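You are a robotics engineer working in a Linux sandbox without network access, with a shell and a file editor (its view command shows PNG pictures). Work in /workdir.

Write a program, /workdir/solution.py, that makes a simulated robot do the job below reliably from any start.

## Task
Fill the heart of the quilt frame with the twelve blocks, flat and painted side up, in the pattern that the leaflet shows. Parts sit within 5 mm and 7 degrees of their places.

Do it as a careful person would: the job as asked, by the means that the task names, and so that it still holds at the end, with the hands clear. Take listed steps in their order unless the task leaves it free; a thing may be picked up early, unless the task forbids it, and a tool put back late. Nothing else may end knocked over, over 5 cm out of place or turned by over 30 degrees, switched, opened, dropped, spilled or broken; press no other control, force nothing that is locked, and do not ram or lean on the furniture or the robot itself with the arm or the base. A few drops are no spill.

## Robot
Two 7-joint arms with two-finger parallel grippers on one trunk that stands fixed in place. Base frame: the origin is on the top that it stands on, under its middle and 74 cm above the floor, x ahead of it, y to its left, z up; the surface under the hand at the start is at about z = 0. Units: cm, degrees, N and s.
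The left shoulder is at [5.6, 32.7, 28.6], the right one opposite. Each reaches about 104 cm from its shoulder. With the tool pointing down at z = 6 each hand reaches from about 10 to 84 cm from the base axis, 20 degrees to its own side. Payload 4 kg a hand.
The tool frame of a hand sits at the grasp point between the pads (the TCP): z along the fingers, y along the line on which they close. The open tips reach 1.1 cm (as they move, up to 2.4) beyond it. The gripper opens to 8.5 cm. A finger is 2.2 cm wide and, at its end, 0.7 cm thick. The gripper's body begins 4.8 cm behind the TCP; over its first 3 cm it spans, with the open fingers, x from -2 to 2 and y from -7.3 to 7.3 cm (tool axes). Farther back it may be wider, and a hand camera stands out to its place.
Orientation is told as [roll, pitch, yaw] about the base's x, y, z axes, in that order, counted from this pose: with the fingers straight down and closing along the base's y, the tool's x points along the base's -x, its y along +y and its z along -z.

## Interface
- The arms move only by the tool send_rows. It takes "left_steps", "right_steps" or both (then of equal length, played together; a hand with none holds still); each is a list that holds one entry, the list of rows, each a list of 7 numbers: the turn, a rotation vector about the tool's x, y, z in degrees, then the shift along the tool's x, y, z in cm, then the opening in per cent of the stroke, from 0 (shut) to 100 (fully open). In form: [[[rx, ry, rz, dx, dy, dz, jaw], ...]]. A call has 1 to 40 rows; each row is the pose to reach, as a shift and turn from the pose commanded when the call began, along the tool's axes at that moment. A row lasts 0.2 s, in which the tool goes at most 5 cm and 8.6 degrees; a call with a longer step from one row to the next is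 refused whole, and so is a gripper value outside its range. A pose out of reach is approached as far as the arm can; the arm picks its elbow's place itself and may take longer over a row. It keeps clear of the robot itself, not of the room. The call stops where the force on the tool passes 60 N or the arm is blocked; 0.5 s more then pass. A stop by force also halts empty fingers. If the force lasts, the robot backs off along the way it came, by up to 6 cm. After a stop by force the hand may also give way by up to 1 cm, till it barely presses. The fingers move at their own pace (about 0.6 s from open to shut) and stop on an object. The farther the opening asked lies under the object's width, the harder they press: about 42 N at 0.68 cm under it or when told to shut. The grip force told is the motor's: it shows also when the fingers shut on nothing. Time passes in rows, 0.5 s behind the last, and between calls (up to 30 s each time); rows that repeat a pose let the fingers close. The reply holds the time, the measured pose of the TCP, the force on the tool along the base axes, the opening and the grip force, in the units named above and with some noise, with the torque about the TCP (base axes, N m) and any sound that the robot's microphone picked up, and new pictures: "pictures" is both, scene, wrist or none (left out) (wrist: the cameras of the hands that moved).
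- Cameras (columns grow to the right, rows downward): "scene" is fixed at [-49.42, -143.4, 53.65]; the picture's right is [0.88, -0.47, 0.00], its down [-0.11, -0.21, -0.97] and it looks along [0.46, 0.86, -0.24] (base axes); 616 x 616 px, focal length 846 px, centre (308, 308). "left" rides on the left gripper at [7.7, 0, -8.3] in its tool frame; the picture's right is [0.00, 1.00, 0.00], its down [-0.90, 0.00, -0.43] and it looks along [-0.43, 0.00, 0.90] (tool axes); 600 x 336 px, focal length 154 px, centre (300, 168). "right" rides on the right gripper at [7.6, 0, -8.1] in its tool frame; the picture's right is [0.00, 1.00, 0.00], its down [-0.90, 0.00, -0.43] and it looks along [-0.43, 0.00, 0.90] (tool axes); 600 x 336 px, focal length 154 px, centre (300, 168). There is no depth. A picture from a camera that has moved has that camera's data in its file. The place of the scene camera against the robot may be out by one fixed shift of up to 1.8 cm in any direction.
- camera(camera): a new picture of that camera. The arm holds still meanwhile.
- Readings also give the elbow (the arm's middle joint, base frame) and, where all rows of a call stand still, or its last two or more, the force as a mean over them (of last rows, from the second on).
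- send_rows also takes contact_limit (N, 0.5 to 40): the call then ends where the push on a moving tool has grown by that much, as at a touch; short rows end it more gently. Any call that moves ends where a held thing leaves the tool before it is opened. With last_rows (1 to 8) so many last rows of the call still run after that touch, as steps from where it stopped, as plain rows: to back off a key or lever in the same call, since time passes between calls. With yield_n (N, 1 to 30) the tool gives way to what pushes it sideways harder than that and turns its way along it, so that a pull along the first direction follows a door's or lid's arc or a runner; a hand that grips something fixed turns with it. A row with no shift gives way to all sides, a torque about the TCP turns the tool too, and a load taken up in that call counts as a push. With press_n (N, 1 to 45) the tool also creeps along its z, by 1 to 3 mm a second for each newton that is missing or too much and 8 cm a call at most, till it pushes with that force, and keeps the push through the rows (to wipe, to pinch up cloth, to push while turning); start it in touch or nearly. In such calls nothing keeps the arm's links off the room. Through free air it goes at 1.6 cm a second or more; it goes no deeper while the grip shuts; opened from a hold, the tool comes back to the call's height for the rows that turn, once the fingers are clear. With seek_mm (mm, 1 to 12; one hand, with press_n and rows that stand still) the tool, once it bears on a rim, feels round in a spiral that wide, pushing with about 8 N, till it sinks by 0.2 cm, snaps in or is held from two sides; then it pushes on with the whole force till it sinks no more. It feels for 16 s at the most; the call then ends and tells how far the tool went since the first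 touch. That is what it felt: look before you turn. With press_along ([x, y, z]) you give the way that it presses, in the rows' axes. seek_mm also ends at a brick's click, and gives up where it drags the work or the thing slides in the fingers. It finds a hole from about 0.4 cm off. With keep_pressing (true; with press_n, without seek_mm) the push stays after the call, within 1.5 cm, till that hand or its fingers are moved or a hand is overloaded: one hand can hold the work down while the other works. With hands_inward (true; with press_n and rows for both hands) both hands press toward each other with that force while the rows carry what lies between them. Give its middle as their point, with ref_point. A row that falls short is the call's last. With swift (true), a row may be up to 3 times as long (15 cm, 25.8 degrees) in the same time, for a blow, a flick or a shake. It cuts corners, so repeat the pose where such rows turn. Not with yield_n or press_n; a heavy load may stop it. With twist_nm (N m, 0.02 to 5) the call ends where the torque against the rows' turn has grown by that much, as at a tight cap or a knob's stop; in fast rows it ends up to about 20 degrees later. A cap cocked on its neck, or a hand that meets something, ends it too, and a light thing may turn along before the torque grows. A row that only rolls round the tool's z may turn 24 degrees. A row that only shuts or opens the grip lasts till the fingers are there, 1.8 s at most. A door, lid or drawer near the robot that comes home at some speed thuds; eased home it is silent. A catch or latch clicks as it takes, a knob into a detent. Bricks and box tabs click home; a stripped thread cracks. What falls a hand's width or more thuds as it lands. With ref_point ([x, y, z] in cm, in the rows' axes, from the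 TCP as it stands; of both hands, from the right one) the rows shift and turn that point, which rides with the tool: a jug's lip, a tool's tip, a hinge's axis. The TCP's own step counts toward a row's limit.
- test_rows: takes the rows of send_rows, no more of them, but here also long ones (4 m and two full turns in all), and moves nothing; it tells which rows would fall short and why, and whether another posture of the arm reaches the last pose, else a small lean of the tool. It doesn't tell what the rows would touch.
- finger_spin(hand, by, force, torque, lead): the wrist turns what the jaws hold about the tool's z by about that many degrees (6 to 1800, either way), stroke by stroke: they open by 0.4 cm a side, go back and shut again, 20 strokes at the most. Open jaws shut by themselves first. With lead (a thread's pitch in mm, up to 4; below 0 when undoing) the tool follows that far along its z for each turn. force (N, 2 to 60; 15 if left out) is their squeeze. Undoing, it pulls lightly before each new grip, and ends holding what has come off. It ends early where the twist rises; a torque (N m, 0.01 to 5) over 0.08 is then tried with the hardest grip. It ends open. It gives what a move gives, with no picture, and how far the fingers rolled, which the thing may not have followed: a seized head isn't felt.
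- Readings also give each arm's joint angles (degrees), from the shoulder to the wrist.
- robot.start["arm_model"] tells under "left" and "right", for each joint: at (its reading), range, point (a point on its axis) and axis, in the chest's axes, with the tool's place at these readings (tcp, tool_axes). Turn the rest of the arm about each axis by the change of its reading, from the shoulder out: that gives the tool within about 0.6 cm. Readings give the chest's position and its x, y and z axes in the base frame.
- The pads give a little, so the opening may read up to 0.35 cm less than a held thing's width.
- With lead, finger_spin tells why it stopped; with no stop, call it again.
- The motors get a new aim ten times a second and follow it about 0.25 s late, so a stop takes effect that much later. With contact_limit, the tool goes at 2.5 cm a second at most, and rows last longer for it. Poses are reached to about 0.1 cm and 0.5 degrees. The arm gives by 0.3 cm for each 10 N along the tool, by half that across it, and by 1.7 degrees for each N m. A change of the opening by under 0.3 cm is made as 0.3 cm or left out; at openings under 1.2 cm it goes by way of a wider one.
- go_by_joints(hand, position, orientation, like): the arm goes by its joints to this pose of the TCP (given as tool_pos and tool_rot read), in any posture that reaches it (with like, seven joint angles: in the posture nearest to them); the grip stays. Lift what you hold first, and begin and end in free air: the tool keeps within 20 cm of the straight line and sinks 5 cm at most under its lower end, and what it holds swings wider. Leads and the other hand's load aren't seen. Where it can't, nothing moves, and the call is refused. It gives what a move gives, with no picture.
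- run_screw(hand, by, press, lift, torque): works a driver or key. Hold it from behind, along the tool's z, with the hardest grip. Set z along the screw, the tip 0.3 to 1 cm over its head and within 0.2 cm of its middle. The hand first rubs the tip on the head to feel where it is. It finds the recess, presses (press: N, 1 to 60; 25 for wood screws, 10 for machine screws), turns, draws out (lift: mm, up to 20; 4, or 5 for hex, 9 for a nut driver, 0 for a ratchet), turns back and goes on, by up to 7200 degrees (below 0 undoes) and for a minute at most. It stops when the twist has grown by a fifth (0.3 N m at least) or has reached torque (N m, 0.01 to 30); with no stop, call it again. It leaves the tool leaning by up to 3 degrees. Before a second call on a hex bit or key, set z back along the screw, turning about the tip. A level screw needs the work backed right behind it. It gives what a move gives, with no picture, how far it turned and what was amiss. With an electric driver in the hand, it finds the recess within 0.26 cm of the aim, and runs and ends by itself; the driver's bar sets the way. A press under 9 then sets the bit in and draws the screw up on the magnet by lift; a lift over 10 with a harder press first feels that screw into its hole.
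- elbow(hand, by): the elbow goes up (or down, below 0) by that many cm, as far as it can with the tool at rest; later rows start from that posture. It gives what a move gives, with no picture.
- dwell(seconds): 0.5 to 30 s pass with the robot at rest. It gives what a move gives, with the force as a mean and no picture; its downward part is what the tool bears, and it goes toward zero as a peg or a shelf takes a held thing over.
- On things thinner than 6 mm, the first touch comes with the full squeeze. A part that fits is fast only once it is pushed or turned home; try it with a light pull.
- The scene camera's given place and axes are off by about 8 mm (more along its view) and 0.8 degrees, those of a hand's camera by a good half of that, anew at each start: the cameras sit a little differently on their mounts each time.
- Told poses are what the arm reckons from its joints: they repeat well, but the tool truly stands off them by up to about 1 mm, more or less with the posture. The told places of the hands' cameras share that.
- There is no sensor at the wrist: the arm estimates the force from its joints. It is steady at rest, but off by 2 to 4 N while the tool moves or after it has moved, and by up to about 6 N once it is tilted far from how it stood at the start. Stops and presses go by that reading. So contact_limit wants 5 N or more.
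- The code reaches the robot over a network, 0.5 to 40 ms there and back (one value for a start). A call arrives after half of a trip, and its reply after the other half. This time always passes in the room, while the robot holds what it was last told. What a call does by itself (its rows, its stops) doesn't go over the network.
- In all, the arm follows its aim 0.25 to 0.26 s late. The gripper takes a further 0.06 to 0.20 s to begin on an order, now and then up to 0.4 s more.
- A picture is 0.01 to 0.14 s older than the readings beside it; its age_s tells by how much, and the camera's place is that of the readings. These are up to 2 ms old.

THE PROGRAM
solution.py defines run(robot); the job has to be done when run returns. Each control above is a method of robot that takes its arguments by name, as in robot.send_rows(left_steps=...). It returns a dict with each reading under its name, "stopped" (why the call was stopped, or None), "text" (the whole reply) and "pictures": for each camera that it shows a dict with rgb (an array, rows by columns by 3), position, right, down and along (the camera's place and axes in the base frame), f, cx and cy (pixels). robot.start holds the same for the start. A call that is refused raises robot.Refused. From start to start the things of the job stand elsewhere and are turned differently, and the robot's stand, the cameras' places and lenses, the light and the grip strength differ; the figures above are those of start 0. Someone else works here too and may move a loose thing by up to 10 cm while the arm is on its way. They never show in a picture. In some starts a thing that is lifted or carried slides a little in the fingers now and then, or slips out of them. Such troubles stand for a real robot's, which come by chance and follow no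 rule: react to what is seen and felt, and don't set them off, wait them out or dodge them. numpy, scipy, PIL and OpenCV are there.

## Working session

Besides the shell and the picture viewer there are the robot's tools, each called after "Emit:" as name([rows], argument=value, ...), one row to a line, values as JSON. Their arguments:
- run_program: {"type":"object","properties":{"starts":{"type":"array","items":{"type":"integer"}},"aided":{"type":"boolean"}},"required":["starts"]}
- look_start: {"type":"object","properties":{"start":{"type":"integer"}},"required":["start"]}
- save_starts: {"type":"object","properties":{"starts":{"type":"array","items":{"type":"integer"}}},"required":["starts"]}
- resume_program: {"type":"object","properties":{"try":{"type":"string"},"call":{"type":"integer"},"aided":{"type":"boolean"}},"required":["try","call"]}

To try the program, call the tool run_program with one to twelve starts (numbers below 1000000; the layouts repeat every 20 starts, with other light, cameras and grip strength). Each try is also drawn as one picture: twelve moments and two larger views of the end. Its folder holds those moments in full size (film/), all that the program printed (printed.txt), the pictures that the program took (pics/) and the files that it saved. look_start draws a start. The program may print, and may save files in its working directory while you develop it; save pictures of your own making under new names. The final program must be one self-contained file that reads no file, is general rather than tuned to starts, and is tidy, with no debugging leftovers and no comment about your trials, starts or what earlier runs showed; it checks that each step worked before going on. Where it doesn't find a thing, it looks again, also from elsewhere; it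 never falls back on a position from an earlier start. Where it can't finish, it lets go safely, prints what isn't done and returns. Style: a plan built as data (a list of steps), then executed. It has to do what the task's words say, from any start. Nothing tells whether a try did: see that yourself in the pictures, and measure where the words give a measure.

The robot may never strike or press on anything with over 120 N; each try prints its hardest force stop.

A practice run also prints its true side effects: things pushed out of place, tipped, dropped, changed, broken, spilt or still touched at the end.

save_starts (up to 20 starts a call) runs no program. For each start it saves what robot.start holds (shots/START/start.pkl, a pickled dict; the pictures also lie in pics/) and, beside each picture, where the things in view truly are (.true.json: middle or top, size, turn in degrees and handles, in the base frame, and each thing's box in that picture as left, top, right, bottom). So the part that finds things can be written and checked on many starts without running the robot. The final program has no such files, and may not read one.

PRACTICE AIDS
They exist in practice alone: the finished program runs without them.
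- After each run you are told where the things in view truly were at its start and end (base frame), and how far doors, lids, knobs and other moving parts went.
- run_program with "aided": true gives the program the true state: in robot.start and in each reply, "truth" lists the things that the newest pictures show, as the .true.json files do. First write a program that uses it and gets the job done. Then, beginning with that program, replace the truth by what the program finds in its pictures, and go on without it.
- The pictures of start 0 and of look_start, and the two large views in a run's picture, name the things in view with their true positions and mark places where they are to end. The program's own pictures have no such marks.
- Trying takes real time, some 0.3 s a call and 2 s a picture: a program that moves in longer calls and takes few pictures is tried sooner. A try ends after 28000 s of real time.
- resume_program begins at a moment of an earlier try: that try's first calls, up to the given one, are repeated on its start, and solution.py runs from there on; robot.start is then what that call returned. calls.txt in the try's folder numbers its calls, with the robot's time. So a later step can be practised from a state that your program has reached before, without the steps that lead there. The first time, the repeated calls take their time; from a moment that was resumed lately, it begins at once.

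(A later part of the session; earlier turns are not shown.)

View /workdir/tmp/a.png

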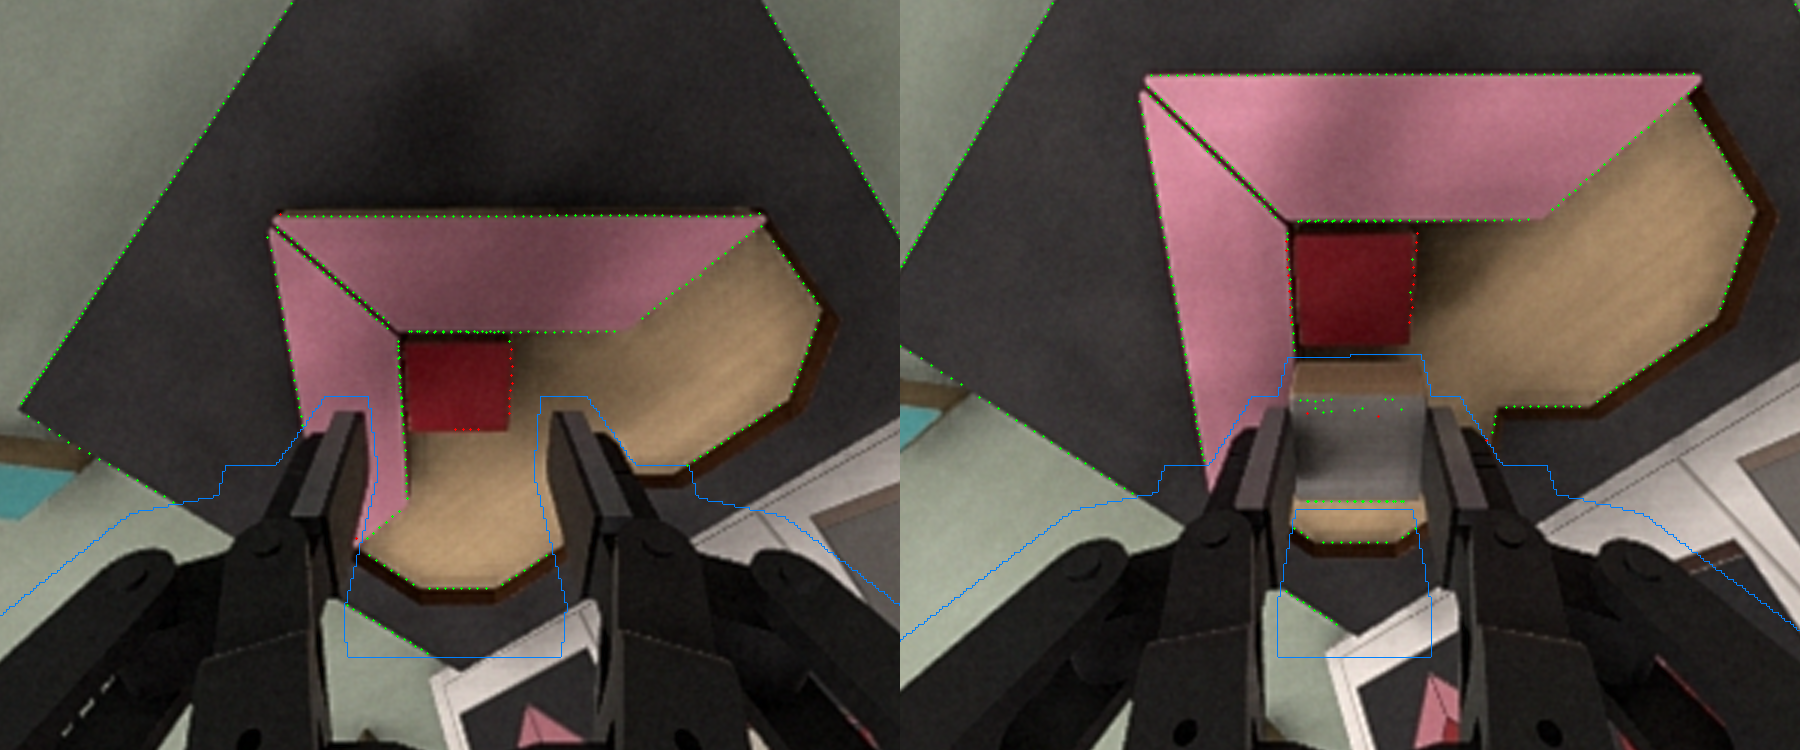

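```bash
cd /workdir && ls && wc -l src/*.py && cat build.sh && cat src/a_base.py src/b_parts.py
```

```text
build.sh
mont.py
motion0.py
pics
runs
shots
solution.py
src
start0
tmp
  122 src/a_base.py
  156 src/b_parts.py
  414 src/c_vision.py
  105 src/d_arm.py
  299 src/e_motion.py
  124 src/f_grips.py
  286 src/g_survey.py
  371 src/h_job.py
   31 src/z_dev.py
 1908 total
#!/bin/bash
# dev build: with tracing; "final": without
cd /workdir
if [ "$1" = final ]; then cat src/[a-h]_*.py | grep -v '^ *trace(' > solution.py
else cat src/[a-h]_*.py src/z_dev.py > solution.py; fi
python3 -c "import ast;ast.parse(open('solution.py').read())"
import itertools
from collections import Counter
from contextlib import suppress
from dataclasses import dataclass
from functools import cached_property

import cv2
import numpy as np
from scipy.ndimage import map_coordinates
from scipy.spatial.distance import cdist
from scipy.spatial.transform import Rotation

# ---------------------------------------------------------------- geometry (cm, degrees, 4 x 4 poses)

DOWN = np.diag([-1.0, 1.0, -1.0, 1.0])


class Trouble(Exception):
    """A step did not work; the message says what was seen or felt."""


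class NoWay(Trouble):
    """An arm can't get there; nothing was touched."""


class Slipped(Trouble):
    """A block has left the fingers, about over that spot."""

    def __init__(self, kind, spot):
        super().__init__(f"the {kind.name} block has left the fingers")
        self.kind, self.spot = kind, spot


def unit(vectors):
    return vectors / np.linalg.norm(vectors, axis=-1, keepdims=True)


def pose(x=0.0, y=0.0, z=0.0, roll=0.0, pitch=0.0, yaw=0.0):
    result = np.eye(4)
    result[:3, :3] = Rotation.from_euler("xyz", [roll, pitch, yaw], degrees=True).as_matrix()
    result[:3, 3] = x, y, z
    return result


def numbers(place):
    """The inverse of pose: x, y, z, roll, pitch, yaw."""
    return np.r_[place[:3, 3], Rotation.from_matrix(place[:3, :3]).as_euler("xyz", degrees=True)]


def lifted(place, by):
    return pose(z=by) @ place


def level(place, z):
    """The same x, y and yaw, lying flat at the level z."""
    x, y, _, _, _, yaw = numbers(place)
    return pose(x, y, z, yaw=yaw)


def slope(place):
    """The angle between a pose's z axis and the vertical."""
    return np.degrees(np.arccos(np.clip(place[2, 2], -1, 1)))


def apart(first, second):
    return np.linalg.norm(first[:2, 3] - second[:2, 3])


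def between(first, second):
    """The second pose in the axes of the first."""
    return np.linalg.solve(first, second)


def carried(place, points):
    return points @ place[:3, :3].T + place[:3, 3]


def raised(points, z):
    return np.concatenate([points, np.full((*np.shape(points)[:-1], 1), z)], -1)


def normals_of(outline):
    """The outward normals of the sides of an anticlockwise outline."""
    return unit(np.roll(outline, -1, 0) - outline) @ [[0, -1], [1, 0]]


def grown(outline, by):
    normals = normals_of(outline)
    before = np.roll(normals, 1, 0)
    return outline + by * (normals + before) / (1 + (normals * before).sum(1, keepdims=True))


def separation(outline, other, shifts=np.zeros((1, 2))):
    """The gap between two convex outlines, below zero where they overlap, for each shift of the first."""
    axes = np.r_[normals_of(other), -normals_of(outline)]
    return ((outline @ axes.T).min(0) - (other @ axes.T).max(0) + shifts @ axes.T).max(1)


def centre_of(outline):
    moments = cv2.moments(outline.astype(np.float32))
    return np.array([moments["m10"], moments["m01"]]) / max(moments["m00"], 1e-6)


def rectangle(half_x, half_y):
    return np.array([(-1, -1), (1, -1), (1, 1), (-1, 1)]) * [half_x, half_y]


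def prism(outline, low, high):
    return np.r_[raised(outline, low), raised(outline, high)]


def solve(misses, spread):
    """The parameters, each about its spread or less, that make the misses small; outliers count little."""
    spread = np.array(spread, float)
    values = np.zeros(len(spread))
    for tolerance in (30, 8, 3, 1.5, 1, 1):
        miss = misses(values)
        rates = np.stack([(misses(values + step) - miss) * 1e4 for step in np.eye(len(values)) * 1e-4], 1)
        weighted = rates.T / (1 + (miss / tolerance) ** 2)
        firmness = weighted @ rates + np.diag(spread ** -2)
        values -= np.linalg.solve(firmness, weighted @ miss + values / spread ** 2)
    return values, np.sqrt(np.diag(np.linalg.inv(firmness)))


# ---------------------------------------------------------------- the blocks, the frame and the leaflet's pattern

GRID = 2.4          # the pattern's unit
PLAY = 0.06         # blocks are this much smaller than the pattern at each side, the recess is as much larger
THICK = 1.8         # of a block
RIM, FLOOR = 3.5, 2.65
# The leaflet's steps, as corners on the grid from the heart's tip; a piece off the middle line has a mirror image.
LEAFLET_STEPS = [
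    ("pink", "long wedge", [(0, 0), (4, 4), (2, 4), (0, 2)]),
    ("red", "square", [(0, 2), (1, 3), (0, 4), (-1, 3)]),
    ("white", "square", [(0, 4), (1, 3), (2, 4), (1, 5)]),
    ("red", "square", [(0, 4), (1, 5), (0, 6), (-1, 5)]),
    ("teal", "wide slant", [(2, 4), (4, 4), (2, 6), (0, 6)]),
    ("red", "short wedge", [(4, 4), (4, 6), (3, 7), (2, 6)]),
    ("pink", "slim slant", [(0, 6), (2, 6), (3, 7), (1, 7)]),
]


def in_frame(corners):
    return (np.array(corners, float) - [0, 3.5]) * GRID


HEART = grown(in_frame([(0, 0), (4, 4), (4, 6), (3, 7), (1, 7), (0, 6), (-1, 7), (-3, 7), (-4, 6), (-4, 4)]), PLAY)
BORDER = rectangle(12, 11)


def sides_of(outline, z=0.0):
    return raised(np.stack([outline, np.roll(outline, -1, 0)], 1), z)


def turned_to(outline, eye):
    """Which sides of the outline have the eye on their outer side."""
    return ((eye[:2] - outline) * normals_of(outline)).sum(1) > 0


@dataclass(eq=False)
class Kind:
    """A kind of block. Its origin is on the painted face, midway between the two long sides, which run along x."""
    name: str
    colour: str
    outline: np.ndarray

    @property
    def width(self):
        return np.ptp(self.outline[:, 1])

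    @property
    def radius(self):
        return np.linalg.norm(self.outline, axis=1).max()

    @cached_property
    def turns(self):
        """The turns that leave it looking the same."""
        return [turn for turn in (pose(yaw=yaw) for yaw in (0, 90, 180, 270)) if self.has(self.lying(turn))]

    @property
    def corners(self):
        return prism(self.outline, -THICK, 0)

    @cached_property
    def skin(self):
        """Points all over the block, a little under its surface."""
        outline = grown(self.outline, -0.15)
        rings = [np.linspace(a, b, int(np.linalg.norm(b - a) / 0.6) + 1, endpoint=False) for a, b in zip(outline, np.roll(outline, -1, 0))]
        ring = np.concatenate(rings)
        faces = np.r_[ring, ring[::2] * 0.65, ring[::4] * 0.3]
        return np.r_[prism(faces, -THICK, 0), raised(ring, -THICK / 2)]

    @cached_property
    def patches(self):
        """Its surface in small patches: their middles, their outward normals and their areas."""
        a, b, c, d = raised(self.outline, 0)
        down = np.array([0, 0, -THICK])
        faces = [(a, b, c, d), (d + down, c + down, b + down, a + down)] + [(q, p, p + down, q + down) for p, q in ((a, b), (b, c), (c, d), (d, a))]
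        middles, spans = [], []
        for a, b, c, d in faces:
            counts = int(max(np.linalg.norm(b - a), np.linalg.norm(c - d)) / 0.6), int(np.linalg.norm(d - a) / 0.6)
            nodes = np.linspace(np.linspace(a, b, counts[0] + 1), np.linspace(d, c, counts[0] + 1), counts[1] + 1)
            middles += list(((nodes[1:, 1:] + nodes[:-1, :-1]) / 2).reshape(-1, 3))
            spans += list(np.cross(nodes[1:, 1:] - nodes[:-1, :-1], nodes[1:, :-1] - nodes[:-1, 1:]).reshape(-1, 3) / 2)
        return np.array(middles), unit(np.array(spans)), np.linalg.norm(spans, axis=1)

    @cached_property
    def middle(self):
        return np.r_[centre_of(self.outline), -THICK / 2]

    def top(self, place):
        """The point of its surface that is straight above its middle."""
        normals, up = self.patches[1], place[2, :3]
        depths = ((self.corners - self.middle) @ normals.T).max(0)
        return carried(place, self.middle + up / (normals @ up / depths).max())

    def has(self, outline):
        return cdist(outline, self.outline).min(1).max() < 0.01

    def like(self, place, other):
        """The pose that looks the same as the place and is turned most like the other."""
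        return max((place @ turn for turn in self.turns), key=lambda same: np.trace(between(same, other)))

    def lowest(self, place):
        return carried(place, self.corners)[:, 2].min()

    def lying(self, place):
        return carried(place, raised(self.outline, 0))[:, :2]

    def edges(self, eye):
        return sides_of(self.outline)


class FrameShape:
    """The frame. Its origin is under its middle, and the heart's tip points along -y."""
    corners = prism(BORDER, 0, RIM)
    turns = [np.eye(4)]

    @staticmethod
    def edges(eye):
        """Its clear edges: the border against the table, and the bare floor against the wall or the rim."""
        heart = sides_of(HEART, RIM)
        heart[~turned_to(HEART, eye), :, 2] = FLOOR
        return np.r_[sides_of(BORDER, RIM)[~turned_to(BORDER, eye)], heart]


@dataclass(eq=False)
class Slot:
    name: str
    kind: Kind
    place: np.ndarray       # in the frame

    def holds(self, place):
        """Whether a block that lies flat at that place in the frame is well within the task's bounds."""
        return apart(place, self.place) < 0.4 and abs(numbers(between(self.place, place))[5]) < 4.5


def slots_of_pattern():
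    slots = []
    for colour, name, corners in LEAFLET_STEPS:
        right = in_frame(corners)
        halves = {"middle": right} if right[:, 0].min() < 0 else {"right": right, "left": right[::-1] * [-1, 1]}
        for half, outline in halves.items():
            sides = np.roll(outline, -1, 0) - outline
            along = sides[np.argmax(np.linalg.norm(sides, axis=1))]
            turn = pose(yaw=np.degrees(np.arctan2(along[1], along[0])))
            outline = outline @ turn[:2, :2]
            middle = np.array([np.median(outline[:, 0]), outline[:, 1].mean()])
            outline = grown(outline - middle, -PLAY)
            known = [slot.kind for slot in slots if slot.kind.colour == colour and slot.kind.has(outline)]
            kind = known[0] if known else Kind(f"{colour} {name}", colour, outline)
            slots.append(Slot(f"{half} {colour} {name}", kind, turn @ pose(*middle, FLOOR + THICK)))
    return slots


SLOTS = slots_of_pattern()
KINDS = list(dict.fromkeys(slot.kind for slot in SLOTS))
FRAME = FrameShape()
```

```bash
cd /workdir && cat src/c_vision.py
```

```text
# ---------------------------------------------------------------- pictures

# Colours as log(red / green) and log(blue / green), counted from the table's.
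TINTS = [("table", 0.0, 0.0), ("grey", 0.09, 0.09), ("pink", 0.45, 0.24), ("red", 1.25, 0.26), ("red", 0.68, 0.08),
         ("teal", -0.53, 0.11), ("wood", 0.22, -0.15), ("brown", 0.5, -0.35)]
CELL = 0.4          # of the maps of the table
MAP = np.stack(np.meshgrid(np.arange(-12, 100, CELL), np.arange(-90, 120, CELL), indexing="ij"), -1)
BEARINGS = np.arange(0, 360, 3)
COMPASS = np.stack([np.cos(np.radians(BEARINGS)), np.sin(np.radians(BEARINGS))], 1)
EDGE_NOISE = 0.4    # pixels


def finger_shapes(opening):
    """The corners, in the tool's axes, of the parts of the hand that its own camera sees."""
    inner, tip = opening / 2, np.interp(opening, [0, 3.3, 5.6, 8.5], [2.39, 2.35, 2.25, 1.1])
    parts = [[(1.1, inner, tip), (1.1, inner + 0.8, tip), (1.1, inner + 1.3, tip - 3.8), (1.1, inner, tip - 3.8)],
             [(2.0, inner + 0.1, tip - 3.7), (2.0, inner + 1.5, tip - 3.7), (2.0, 2.2, -7.5), (2.0, 0.7, -7.5)],
             [(1.4, inner + 1.0, tip - 3.5), (1.4, inner + 3.0, tip - 4.2), (1.4, 7.3, -7.5), (1.4, 2.0, -7.5)],
             [(2.6, 0.0, -4.9), (2.6, 3.0, -4.9), (2.6, 3.0, -7.5), (2.6, 0.0, -7.5)]]
    return [np.r_[part, part * [-1, 1, 1]] * [1, side, 1] for part in np.array(parts) for side in (-1, 1)]


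def told_place(picture):
    place = pose(*picture["position"])
    place[:3, :3] = Rotation.from_matrix(np.stack([picture[axis] for axis in ("right", "down", "along")], 1)).as_matrix()
    return place


class Camera:
    """A hand's camera: its told place on the tool, how far it sits off that, and how it renders the table's green."""

    def __init__(self, mount):
        self.mount, self.error = mount, np.eye(4)
        self.calibrated = False
        self.green = None


class View:
    """One picture of a hand's camera."""

    def __init__(self, picture, camera, opening):
        self.camera, self.opening = camera, opening
        self.rgb = picture["rgb"].astype(np.float32)
        self.focal, self.centre = picture["f"], np.array([picture["cx"], picture["cy"]]) - 0.5
        self.told = told_place(picture)
        self.tool = self.told @ np.linalg.inv(camera.mount)
        self.colours = self.sort_colours()

    @property
    def eye(self):
        return self.told @ self.camera.error

    def pixels(self, points, eye=None):
        local = carried(np.linalg.inv(self.eye if eye is None else eye), points)
        return local[..., :2] / np.maximum(local[..., 2:], 0.5) * self.focal + self.centre

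    def ground(self, pixels, z):
        """Where the pixels' rays meet the level z."""
        rays = raised((pixels - self.centre) / self.focal, 1) @ self.eye[:3, :3].T
        return self.eye[:2, 3] + rays[..., :2] * (self.eye[2, 3] - z) / np.maximum(-rays[..., 2:], 0.01)

    def grain(self, point):
        """The size of a pixel at that point."""
        steps = self.pixels(point + np.eye(3)[:2] * 0.1) - self.pixels(point)
        return 0.1 / np.sqrt(max(abs(np.linalg.det(steps)), 1e-9))

    def sort_colours(self):
        shade = np.log(cv2.GaussianBlur(self.rgb, (0, 0), 0.7) + 4)
        light, tint = shade[..., 1], shade[..., [0, 2]] - shade[..., 1:2]
        if self.camera.green is None:
            rough = cv2.GaussianBlur(tint, (0, 0), 3)[:len(tint) // 2].reshape(-1, 2)
            rough = rough[(rough[:, 0] > -0.3) & (rough[:, 0] < 0.1) & (rough[:, 1] > -0.35)]
            self.camera.green = np.median(rough[rough.sum(1) < np.quantile(rough.sum(1), 0.2)], 0)
        tint = tint - self.camera.green
        nearest = np.argmin([((tint - np.float32(entry[1:])) ** 2).sum(-1) for entry in TINTS], 0)
        names = np.array([entry[0] for entry in TINTS])[nearest]
        colours = {name: names == name for name, _, _ in TINTS}
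        usual = np.median(light[colours["table"]]) if colours["table"].any() else np.median(light)
        colours["table"] &= (light > usual - 0.9) & (np.linalg.norm(tint, axis=-1) < 0.1)
        table = colours["table"].astype(np.float32)
        nearby = (cv2.blur(light * table, (41, 41)) + 0.01 * usual) / (cv2.blur(table, (41, 41)) + 0.01)
        colours["white"] = (light > nearby + 0.22) & (np.linalg.norm(tint - TINTS[1][1:], axis=-1) < 0.16)
        colours["dark"] = (light < usual - 0.5) & (colours["grey"] | colours["brown"])
        colours["paper"] = colours["grey"] & ~colours["dark"]
        return colours

    def hidden(self, bodies=(), margin=2):
        """The pixels that the hand or one of the convex bodies covers, and those at the picture's border."""
        mask = np.zeros(self.rgb.shape[:2], np.uint8)
        fingers = [carried(self.tool, shape) for shape in finger_shapes(self.opening)]
        for corners in [*fingers, *bodies]:
            local = carried(np.linalg.inv(self.eye), corners)
            front, back = local[local[:, 2] >= 1], local[local[:, 2] < 1]
            cuts = [a + (b - a) * (a[2] - 1) / (a[2] - b[2]) for a in front for b in back]
            if len(front):
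                outline = self.pixels(np.array([*front, *cuts]), np.eye(4))
                cv2.fillConvexPoly(mask, cv2.convexHull(np.round(outline).astype(np.int32)), 1)
        if not self.camera.calibrated:
            mask = cv2.dilate(mask, np.ones((25, 25), np.uint8))
        mask[[0, -1]] = mask[:, [0, -1]] = 1
        return cv2.dilate(mask, np.ones((2 * margin + 1,) * 2, np.uint8)) > 0

    def chart(self, colour, z, bodies=()):
        """A map of the level z: 1 where this picture shows the colour, -1 where it doesn't, 0 where it can't tell."""
        picture = np.where(self.colours[colour], 1, -1).astype(np.float32) * ~self.hidden(bodies)
        pixels = self.pixels(raised(MAP, z)).astype(np.float32)
        near = np.linalg.norm(MAP - self.eye[:2, 3], axis=-1) < 2.2 * (self.eye[2, 3] - z)
        return cv2.remap(picture, pixels[..., 0], pixels[..., 1], cv2.INTER_LINEAR) * near


@dataclass(eq=False)
class Edges:
    """Points on a thing's edges, in its own axes, with the pixels where a picture has them and the edges' normals."""
    view: View
    points: np.ndarray
    pixels: np.ndarray
    normals: np.ndarray
    sought: int

    def misses(self, place, eye=None):
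        return ((self.view.pixels(carried(place, self.points), eye) - self.pixels) * self.normals).sum(1) / EDGE_NOISE


def trace_edges(view, shape, place, hidden, reach):
    """Look for a shape's edges within reach pixels of where they are expected: the colour inside them ends there."""
    points, normals = [np.zeros((0, 3))], [np.zeros((0, 2))]
    for ends in shape.edges(between(place, view.eye)[:3, 3]):
        first, last = view.pixels(carried(place, ends))
        length = np.linalg.norm(last - first)
        if 7 < length < 1500:
            corner = max(3 / length, 0.35 / np.linalg.norm(ends[1] - ends[0]))
            points.append(ends[0] + np.linspace(corner, 1 - corner, int(length / 3))[:, None] * (ends[1] - ends[0]))
            normals.append(np.tile((last - first) / length @ [[0, 1], [-1, 0]], (len(points[-1]), 1)))
    points, normals = np.concatenate(points), np.concatenate(normals)
    pixels = view.pixels(carried(place, points))
    free = map_coordinates(hidden.astype(np.uint8), pixels.T[::-1], order=0, cval=1) == 0
    points, normals, pixels = points[free], normals[free], pixels[free]
    across = np.arange(-reach - 2.5, reach + 2.6, 0.25)
    spots = (pixels[:, None, None] + across[:, None, None] * normals[:, None, None]
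             + np.array([-1, 0, 1])[:, None] * normals[:, None, None, ::-1] * [1, -1])
    profiles = np.stack([map_coordinates(view.rgb[..., c], [spots[..., 1], spots[..., 0]], order=1, mode="nearest").mean(2)
                         for c in range(3)], -1)
    # The first clear departure from the colour inside counts, measured against the picture's grain and shading.
    inside = profiles[:, :4].mean(1, keepdims=True)
    noise = 9 * np.eye(3) + 4 + 0.001 * inside.transpose(0, 2, 1) @ inside
    departure = np.linalg.norm((profiles - inside) @ np.linalg.cholesky(np.linalg.inv(noise)), axis=-1)
    early, across = departure / (departure + 8), across[2:-2]
    rough = across[np.argmax((early[:, 4:] - early[:, :-4]) * (abs(across) <= reach), 1)]
    rise = (departure[:, 4:] - departure[:, :-4]) * (abs(across) <= reach + 1.25)
    peak = np.argmax(rise * (abs(across - rough[:, None] - 0.25) <= 0.75), 1)
    top = rise[np.arange(len(peak)), peak]
    weight = np.maximum(rise - 0.4 * top[:, None], 0) * (abs(across - across[peak, None]) <= 1.25) + 1e-9
    pixels = pixels + normals * (weight @ across / weight.sum(1))[:, None]
    clear = top > 0.8
    return Edges(view, points[clear], pixels[clear], normals[clear], len(points))


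@dataclass(eq=False)
class Sighting:
    shape: object
    place: np.ndarray
    edges: Edges
    doubt: np.ndarray       # of x, y, z, roll, pitch and yaw, in the thing's axes

    @property
    def grain(self):
        return self.edges.view.grain(self.place[:3, 3])

    @property
    def agreement(self):
        """The share of the edge points in sight that lie where they should."""
        return (abs(self.edges.misses(self.place)) < 2).sum() / max(self.edges.sought, 8)


NEAR, WIDE = (3, 2, 1.5), (9, 6, 3, 1.5)       # the reaches of a fit's rounds


def fit_in_all(views, shape, guess, spread, hiddens, reaches):
    """Move a shape from the guess, by about the spread along and about its axes, till it matches the pictures."""
    place = guess
    for reach in reaches:
        traced = [trace_edges(view, shape, place, hidden, reach) for view, hidden in zip(views, hiddens)]
        change, doubt = solve(lambda values: np.concatenate([edges.misses(guess @ pose(*values)) for edges in traced]), spread)
        place = guess @ pose(*change)
    return [Sighting(shape, place, edges, doubt) for edges in traced]


def fit(view, shape, guess, spread, hidden, reaches=NEAR):
    return fit_in_all([view], shape, guess, spread, [hidden], reaches)[0]


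def match_outline(outline, colour):
    """The kind of block of that colour, with x, y and yaw, that is most like a convex outline, and how far it is off."""
    middle = centre_of(outline)
    extents = ((outline - middle) @ COMPASS.T).max(0)
    best = None
    for kind in (kind for kind in KINDS if kind.colour == colour):
        own = centre_of(kind.outline)
        wanted = ((grown(kind.outline, -0.2) - own) @ COMPASS.T).max(0) + 0.2
        off = extents - np.array([np.roll(wanted, i) for i in range(len(BEARINGS))])
        costs = off.std(1) + 0.4 * abs(off.mean(1))
        yaw = BEARINGS[np.argmin(costs)]
        if best is None or costs.min() < best[0]:
            best = costs.min(), kind, middle - pose(yaw=yaw)[:2, :2] @ own, yaw
    return best


def find_blocks(view, bodies, z=THICK):
    """The blocks whose whole painted face shows at the level z, clear of the bodies."""
    hidden, found = view.hidden(bodies), []
    for colour in ("pink", "red", "teal", "white"):
        patches = cv2.morphologyEx(view.colours[colour].astype(np.uint8), cv2.MORPH_OPEN, np.ones((2, 2), np.uint8))
        for contour in cv2.findContours(patches, cv2.RETR_EXTERNAL, cv2.CHAIN_APPROX_NONE)[0]:
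            contour = contour[:, 0]
            if cv2.contourArea(contour) < 35 or hidden[contour[:, 1], contour[:, 0]].mean() > 0.15:
                continue
            outline = cv2.convexHull(view.ground(contour - 0.5, z).astype(np.float32))[:, 0]
            off, kind, middle, yaw = match_outline(outline, colour)
            grain = view.grain(np.r_[middle, z])
            if grain < 0.36 and off < 0.15 + 0.7 * grain:
                seen = fit(view, kind, pose(*middle, z, yaw=yaw), (0.3, 0.3, 0.02, 0.01, 0.01, 6), hidden, (2.5, 1.5))
                if seen.agreement > 0.65:
                    found.append(seen)
    return found


def best_match(chart, areas, yaws):
    """Where areas (outlines with weights, later ones on top) fit a map best: the score in cm2, x, y and yaw."""
    half = int(max(np.linalg.norm(outline, axis=1).max() for outline, _ in areas) / CELL) + 2
    best = (-np.inf,)
    for yaw in yaws:
        template = np.zeros((2 * half + 1,) * 2, np.float32)
        for outline, weight in areas:
            corners = outline @ pose(yaw=yaw)[:2, :2].T / CELL + half
            cv2.fillPoly(template, [np.round(corners[:, ::-1] * 16).astype(np.int32)], weight, shift=4)
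        scores = cv2.filter2D(chart.astype(np.float32), -1, template, borderType=cv2.BORDER_CONSTANT)
        cell = np.unravel_index(np.argmax(scores), scores.shape)
        best = max(best, (scores[cell] * CELL ** 2, *MAP[cell], yaw))
    return best


def find_frame(views, bodies):
    """Roughly where the frame lies, by its dark top around the heart; None if the pictures don't show it."""
    chart = np.clip(sum(view.chart("dark", RIM, bodies) for view in views), -1, 1)
    areas = [(grown(BORDER, 1.5), -1), (BORDER, 1), (HEART, -1)]
    _, _, _, yaw = best_match(chart, areas, range(0, 360, 10))
    score, x, y, yaw = best_match(chart, areas, range(yaw - 6, yaw + 7, 2))
    return pose(x, y, yaw=yaw) if score > 250 else None


def find_corner(views):
    """The x and y at which the table ends at the back wall and at the left wall."""
    table = np.any([view.chart("table", 0) > 0.5 for view in views], 0)
    table = cv2.morphologyEx(table.astype(np.uint8), cv2.MORPH_OPEN, np.ones((3, 3), np.uint8))
    corner = []
    for axis, places in enumerate((MAP[:, 0, 0], MAP[0, :, 1])):
        lengths = table.sum(1 - axis) * CELL
        corner.append(places[np.argmax(np.cumsum(np.minimum(lengths / 8, 1) - 0.4))] + CELL / 2)
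    return np.array(corner)


SHEET_WIDTH, SHEET_HEIGHT, SHEET_LEAN, SHEET_DEPTH = 42.0, 26.5, 14.0, 19.3


def find_leaflets(views, corner):
    """The leaflets that stand facing the robot, by the white strips at their feet; each origin is the foot's middle."""
    chart = np.clip(sum(view.chart("paper", 0) for view in views), -1, 1)
    chart *= (MAP[..., 0] > 25) & (MAP[..., 0] < corner[0] - 8) & (MAP[..., 1] < corner[1] - 2)
    half, found = SHEET_WIDTH / 2, []
    areas = [(rectangle(1.6, half + 3), -1), (rectangle(0.8, half) + [0.8, 0], 2)]
    for _ in range(2):
        score, x, y, yaw = best_match(chart, areas, range(-8, 9))
        if score > 50:
            found.append(pose(x, y, yaw=yaw))
            chart *= abs(MAP[..., 1] - y) > half + 6
    return found


def leaflet_corners(foot):
    profile = [(0, 0), (SHEET_LEAN, SHEET_HEIGHT), (SHEET_DEPTH, SHEET_HEIGHT), (SHEET_DEPTH, 0)]
    return carried(foot, np.array([(x, side * SHEET_WIDTH / 2, z) for x, z in profile for side in (-1, 1)]))


def gather(sightings, apart=2.2):
    """The sightings in groups, one for each thing, with the sharpest sighting first."""
    groups = []
    for seen in sorted(sightings, key=lambda seen: seen.grain):
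        same = [group for group in groups if (group[0].shape is FRAME) == (seen.shape is FRAME)
                and np.linalg.norm(group[0].place[:2, 3] - seen.place[:2, 3]) < apart]
        if not same:
            groups.append([seen])
        elif same[0][0].shape is seen.shape:
            same[0].append(seen)
    return groups


def calibrate(camera, groups):
    """Find the camera's error with which its pictures agree on where the things lie; tell how sure that is."""
    groups = [group for group in groups if len(group) > 1 or group[0].shape is FRAME]
    starts, terms = [], []
    for i, group in enumerate(groups):
        x, y, _, _, _, yaw = numbers(group[0].place)
        starts.append(pose(x, y, 0 if group[0].shape is FRAME else THICK, yaw=yaw))
        for seen in group:
            turn = max(seen.shape.turns, key=lambda turn: np.trace(between(starts[i] @ turn, seen.place)))
            terms.append((i, turn, seen.edges))

    def misses(values):
        error = pose(*values[:6])
        places = [start @ pose(x, y, yaw=yaw) for start, (x, y, yaw) in zip(starts, values[6:].reshape(-1, 3))]
        return np.concatenate([np.zeros(0)] + [edges.misses(places[i] @ turn, edges.view.told @ error) for i, turn, edges in terms])

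    values, doubt = solve(misses, [1] * 6 + [3, 3, 10] * len(groups))
    camera.error = pose(*values[:6])
    return doubt[:6]


# ---------------------------------------------------------------- blocks that lie anyhow

STRAY_RANGE = 14    # a block that has fallen or been moved lies this near to where it was


class Relief:
    """Things that lie flat on the table, from above. Each is an outline, a level and the colours of its top and sides."""
    FINE = CELL / 4

    def __init__(self, prisms):
        self.levels, self.tops, self.sides = map(np.array, zip((0.0, "table", "table"), *(entry[1:] for entry in prisms)))
        self.map = np.zeros(np.array(MAP.shape[:2]) * 4, np.uint8)
        for index, (outline, *_) in enumerate(prisms, 1):
            cv2.fillPoly(self.map, [np.round((outline - MAP[0, 0])[:, ::-1] / self.FINE * 16).astype(np.int32)], index, shift=4)

    def thing(self, points):
        cells = np.clip(np.round((points[..., :2] - MAP[0, 0]) / self.FINE).astype(int), 0, np.array(self.map.shape) - 1)
        return self.map[cells[..., 0], cells[..., 1]]

    def level(self, points):
        return self.levels[self.thing(points)]


class Evidence:
    """What a picture shows of wood and of one paint that the known things don't explain."""

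    def __init__(self, view, colour, relief, bodies):
        self.view = view
        shows = {**view.colours, "wood": view.colours["wood"] | view.colours["brown"], "white": view.colours["white"] | view.colours["paper"]}
        pixels = np.stack(np.meshgrid(*map(np.arange, view.rgb.shape[1::-1])), -1)
        self.ground = view.ground(pixels, 0)
        rate = view.ground(pixels, 1) - self.ground
        things, self.levels = np.zeros(pixels.shape[:2], int), np.zeros(pixels.shape[:2])
        for z in np.arange(0.15, FLOOR + THICK, 0.2):
            thing = relief.thing(self.ground + z * rate)
            hit = relief.levels[thing] > z
            things[hit], self.levels[hit] = thing[hit], z
        self.ground = self.ground + rate * (self.levels[..., None] + 1)
        expected = np.where(relief.levels[things] < self.levels + 0.21, relief.tops[things], relief.sides[things])
        explained = np.any([shows[name] & (cv2.dilate(np.uint8(expected == name), None) > 0) for name in {*relief.tops, *relief.sides}], 0)
        gains = [np.where(shows[name], 1.0 - explained, -0.4 - 0.6 * explained) * ~view.hidden(bodies) for name in ("wood", colour)]
        self.gains = np.array([cv2.GaussianBlur(gain, (0, 0), 1) for gain in gains])

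    def support(self, kind, places):
        """For each pose of a block: the area of its faces that the picture bears out, and the area that it denies."""
        points, normals, areas = kind.patches
        eyes = np.linalg.solve(places, self.view.eye[:, 3:])[:, None, :3, 0]
        facing = np.maximum((unit(eyes - points) * normals).sum(-1), 0) * areas
        points = points @ places[:, :3, :3].transpose(0, 2, 1) + places[:, None, :3, 3]
        columns, rows = np.clip(np.round(self.view.pixels(points)), 0, np.array(self.levels.shape[::-1]) - 1).astype(int).transpose(2, 0, 1)
        gains = self.gains[np.intp(normals[:, 2] > 0.5), rows, columns] * facing * (points[..., 2] > self.levels[rows, columns] - 0.2)
        return np.maximum(gains, 0).sum(1), np.maximum(-gains, 0).sum(1)


def find_stray(kind, spot, views, relief, bodies):
    """Roughly the pose in which a block near the spot best explains the pictures; None if they don't show one."""
    random = np.random.default_rng(0)
    evidence = [Evidence(view, kind.colour, relief, bodies) for view in views]
    clues = np.concatenate([one.ground[one.gains.max(0) > 0.8] for one in evidence])
    clues = clues[np.linalg.norm(clues - spot, axis=1) < STRAY_RANGE]
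    if len(clues) < 50:
        return None

    def shaken(places, shift, turn):
        shakes = np.tile(np.eye(4), (len(places), 1, 1))
        shakes[:, :3, :3] = Rotation.from_rotvec(random.normal(0, turn, (len(places), 3)), degrees=True).as_matrix()
        shakes[:, :3, 3] = random.normal(0, shift, (len(places), 3))
        return places @ pose(*kind.middle) @ shakes @ pose(*-kind.middle)

    def sunk(places):
        points = kind.skin @ places[:, :3, :3].transpose(0, 2, 1) + places[:, None, :3, 3]
        return (relief.level(points) - points[..., 2]).max(1)

    def support(places):
        return np.mean([one.support(kind, places) for one in evidence], 0)

    def scores(places):
        return np.subtract(*support(places)) - 1.5 * np.clip(abs(sunk(places)) - 0.15, 0, 1)

    attitudes = [pose()] * 3 + [pose(roll=180), pose(roll=90), pose(roll=-90), pose(pitch=90), pose(pitch=-90)]
    places = shaken(np.array([pose(*clue, yaw=random.uniform(0, 360)) @ attitudes[i % 8] @ pose(*-kind.middle)
                              for i, clue in enumerate(random.choice(clues, 2400))]), 0.4, 12)
    places[:, 2, 3] += sunk(places)
    values = np.concatenate([scores(some) for some in np.split(places, 6)])
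    for count, size in zip(np.geomspace(80, 8, 28).astype(int), np.geomspace(1, 0.15, 28)):
        places, values = places[np.argsort(-values)[:count]], -np.sort(-values)[:count]
        tried = shaken(np.repeat(places, 480 // count, 0), 0.35 * size, 10 * size)
        results = scores(tried).reshape(count, -1)
        better = results.max(1) > values
        places[better] = tried.reshape(count, -1, 4, 4)[np.arange(count), results.argmax(1)][better]
        values = np.maximum(values, results.max(1))
    best = places[np.argmax(values)]
    borne_out, denied = support(best[None])[:, 0]
    trace("   rough", numbers(best), "borne %.1f denied %.1f sunk %.2f" % (borne_out, denied, sunk(best[None])[0]), len(clues), np.sort(values)[::-1])
    return best if borne_out > 2 and denied < 0.4 * borne_out else None
```

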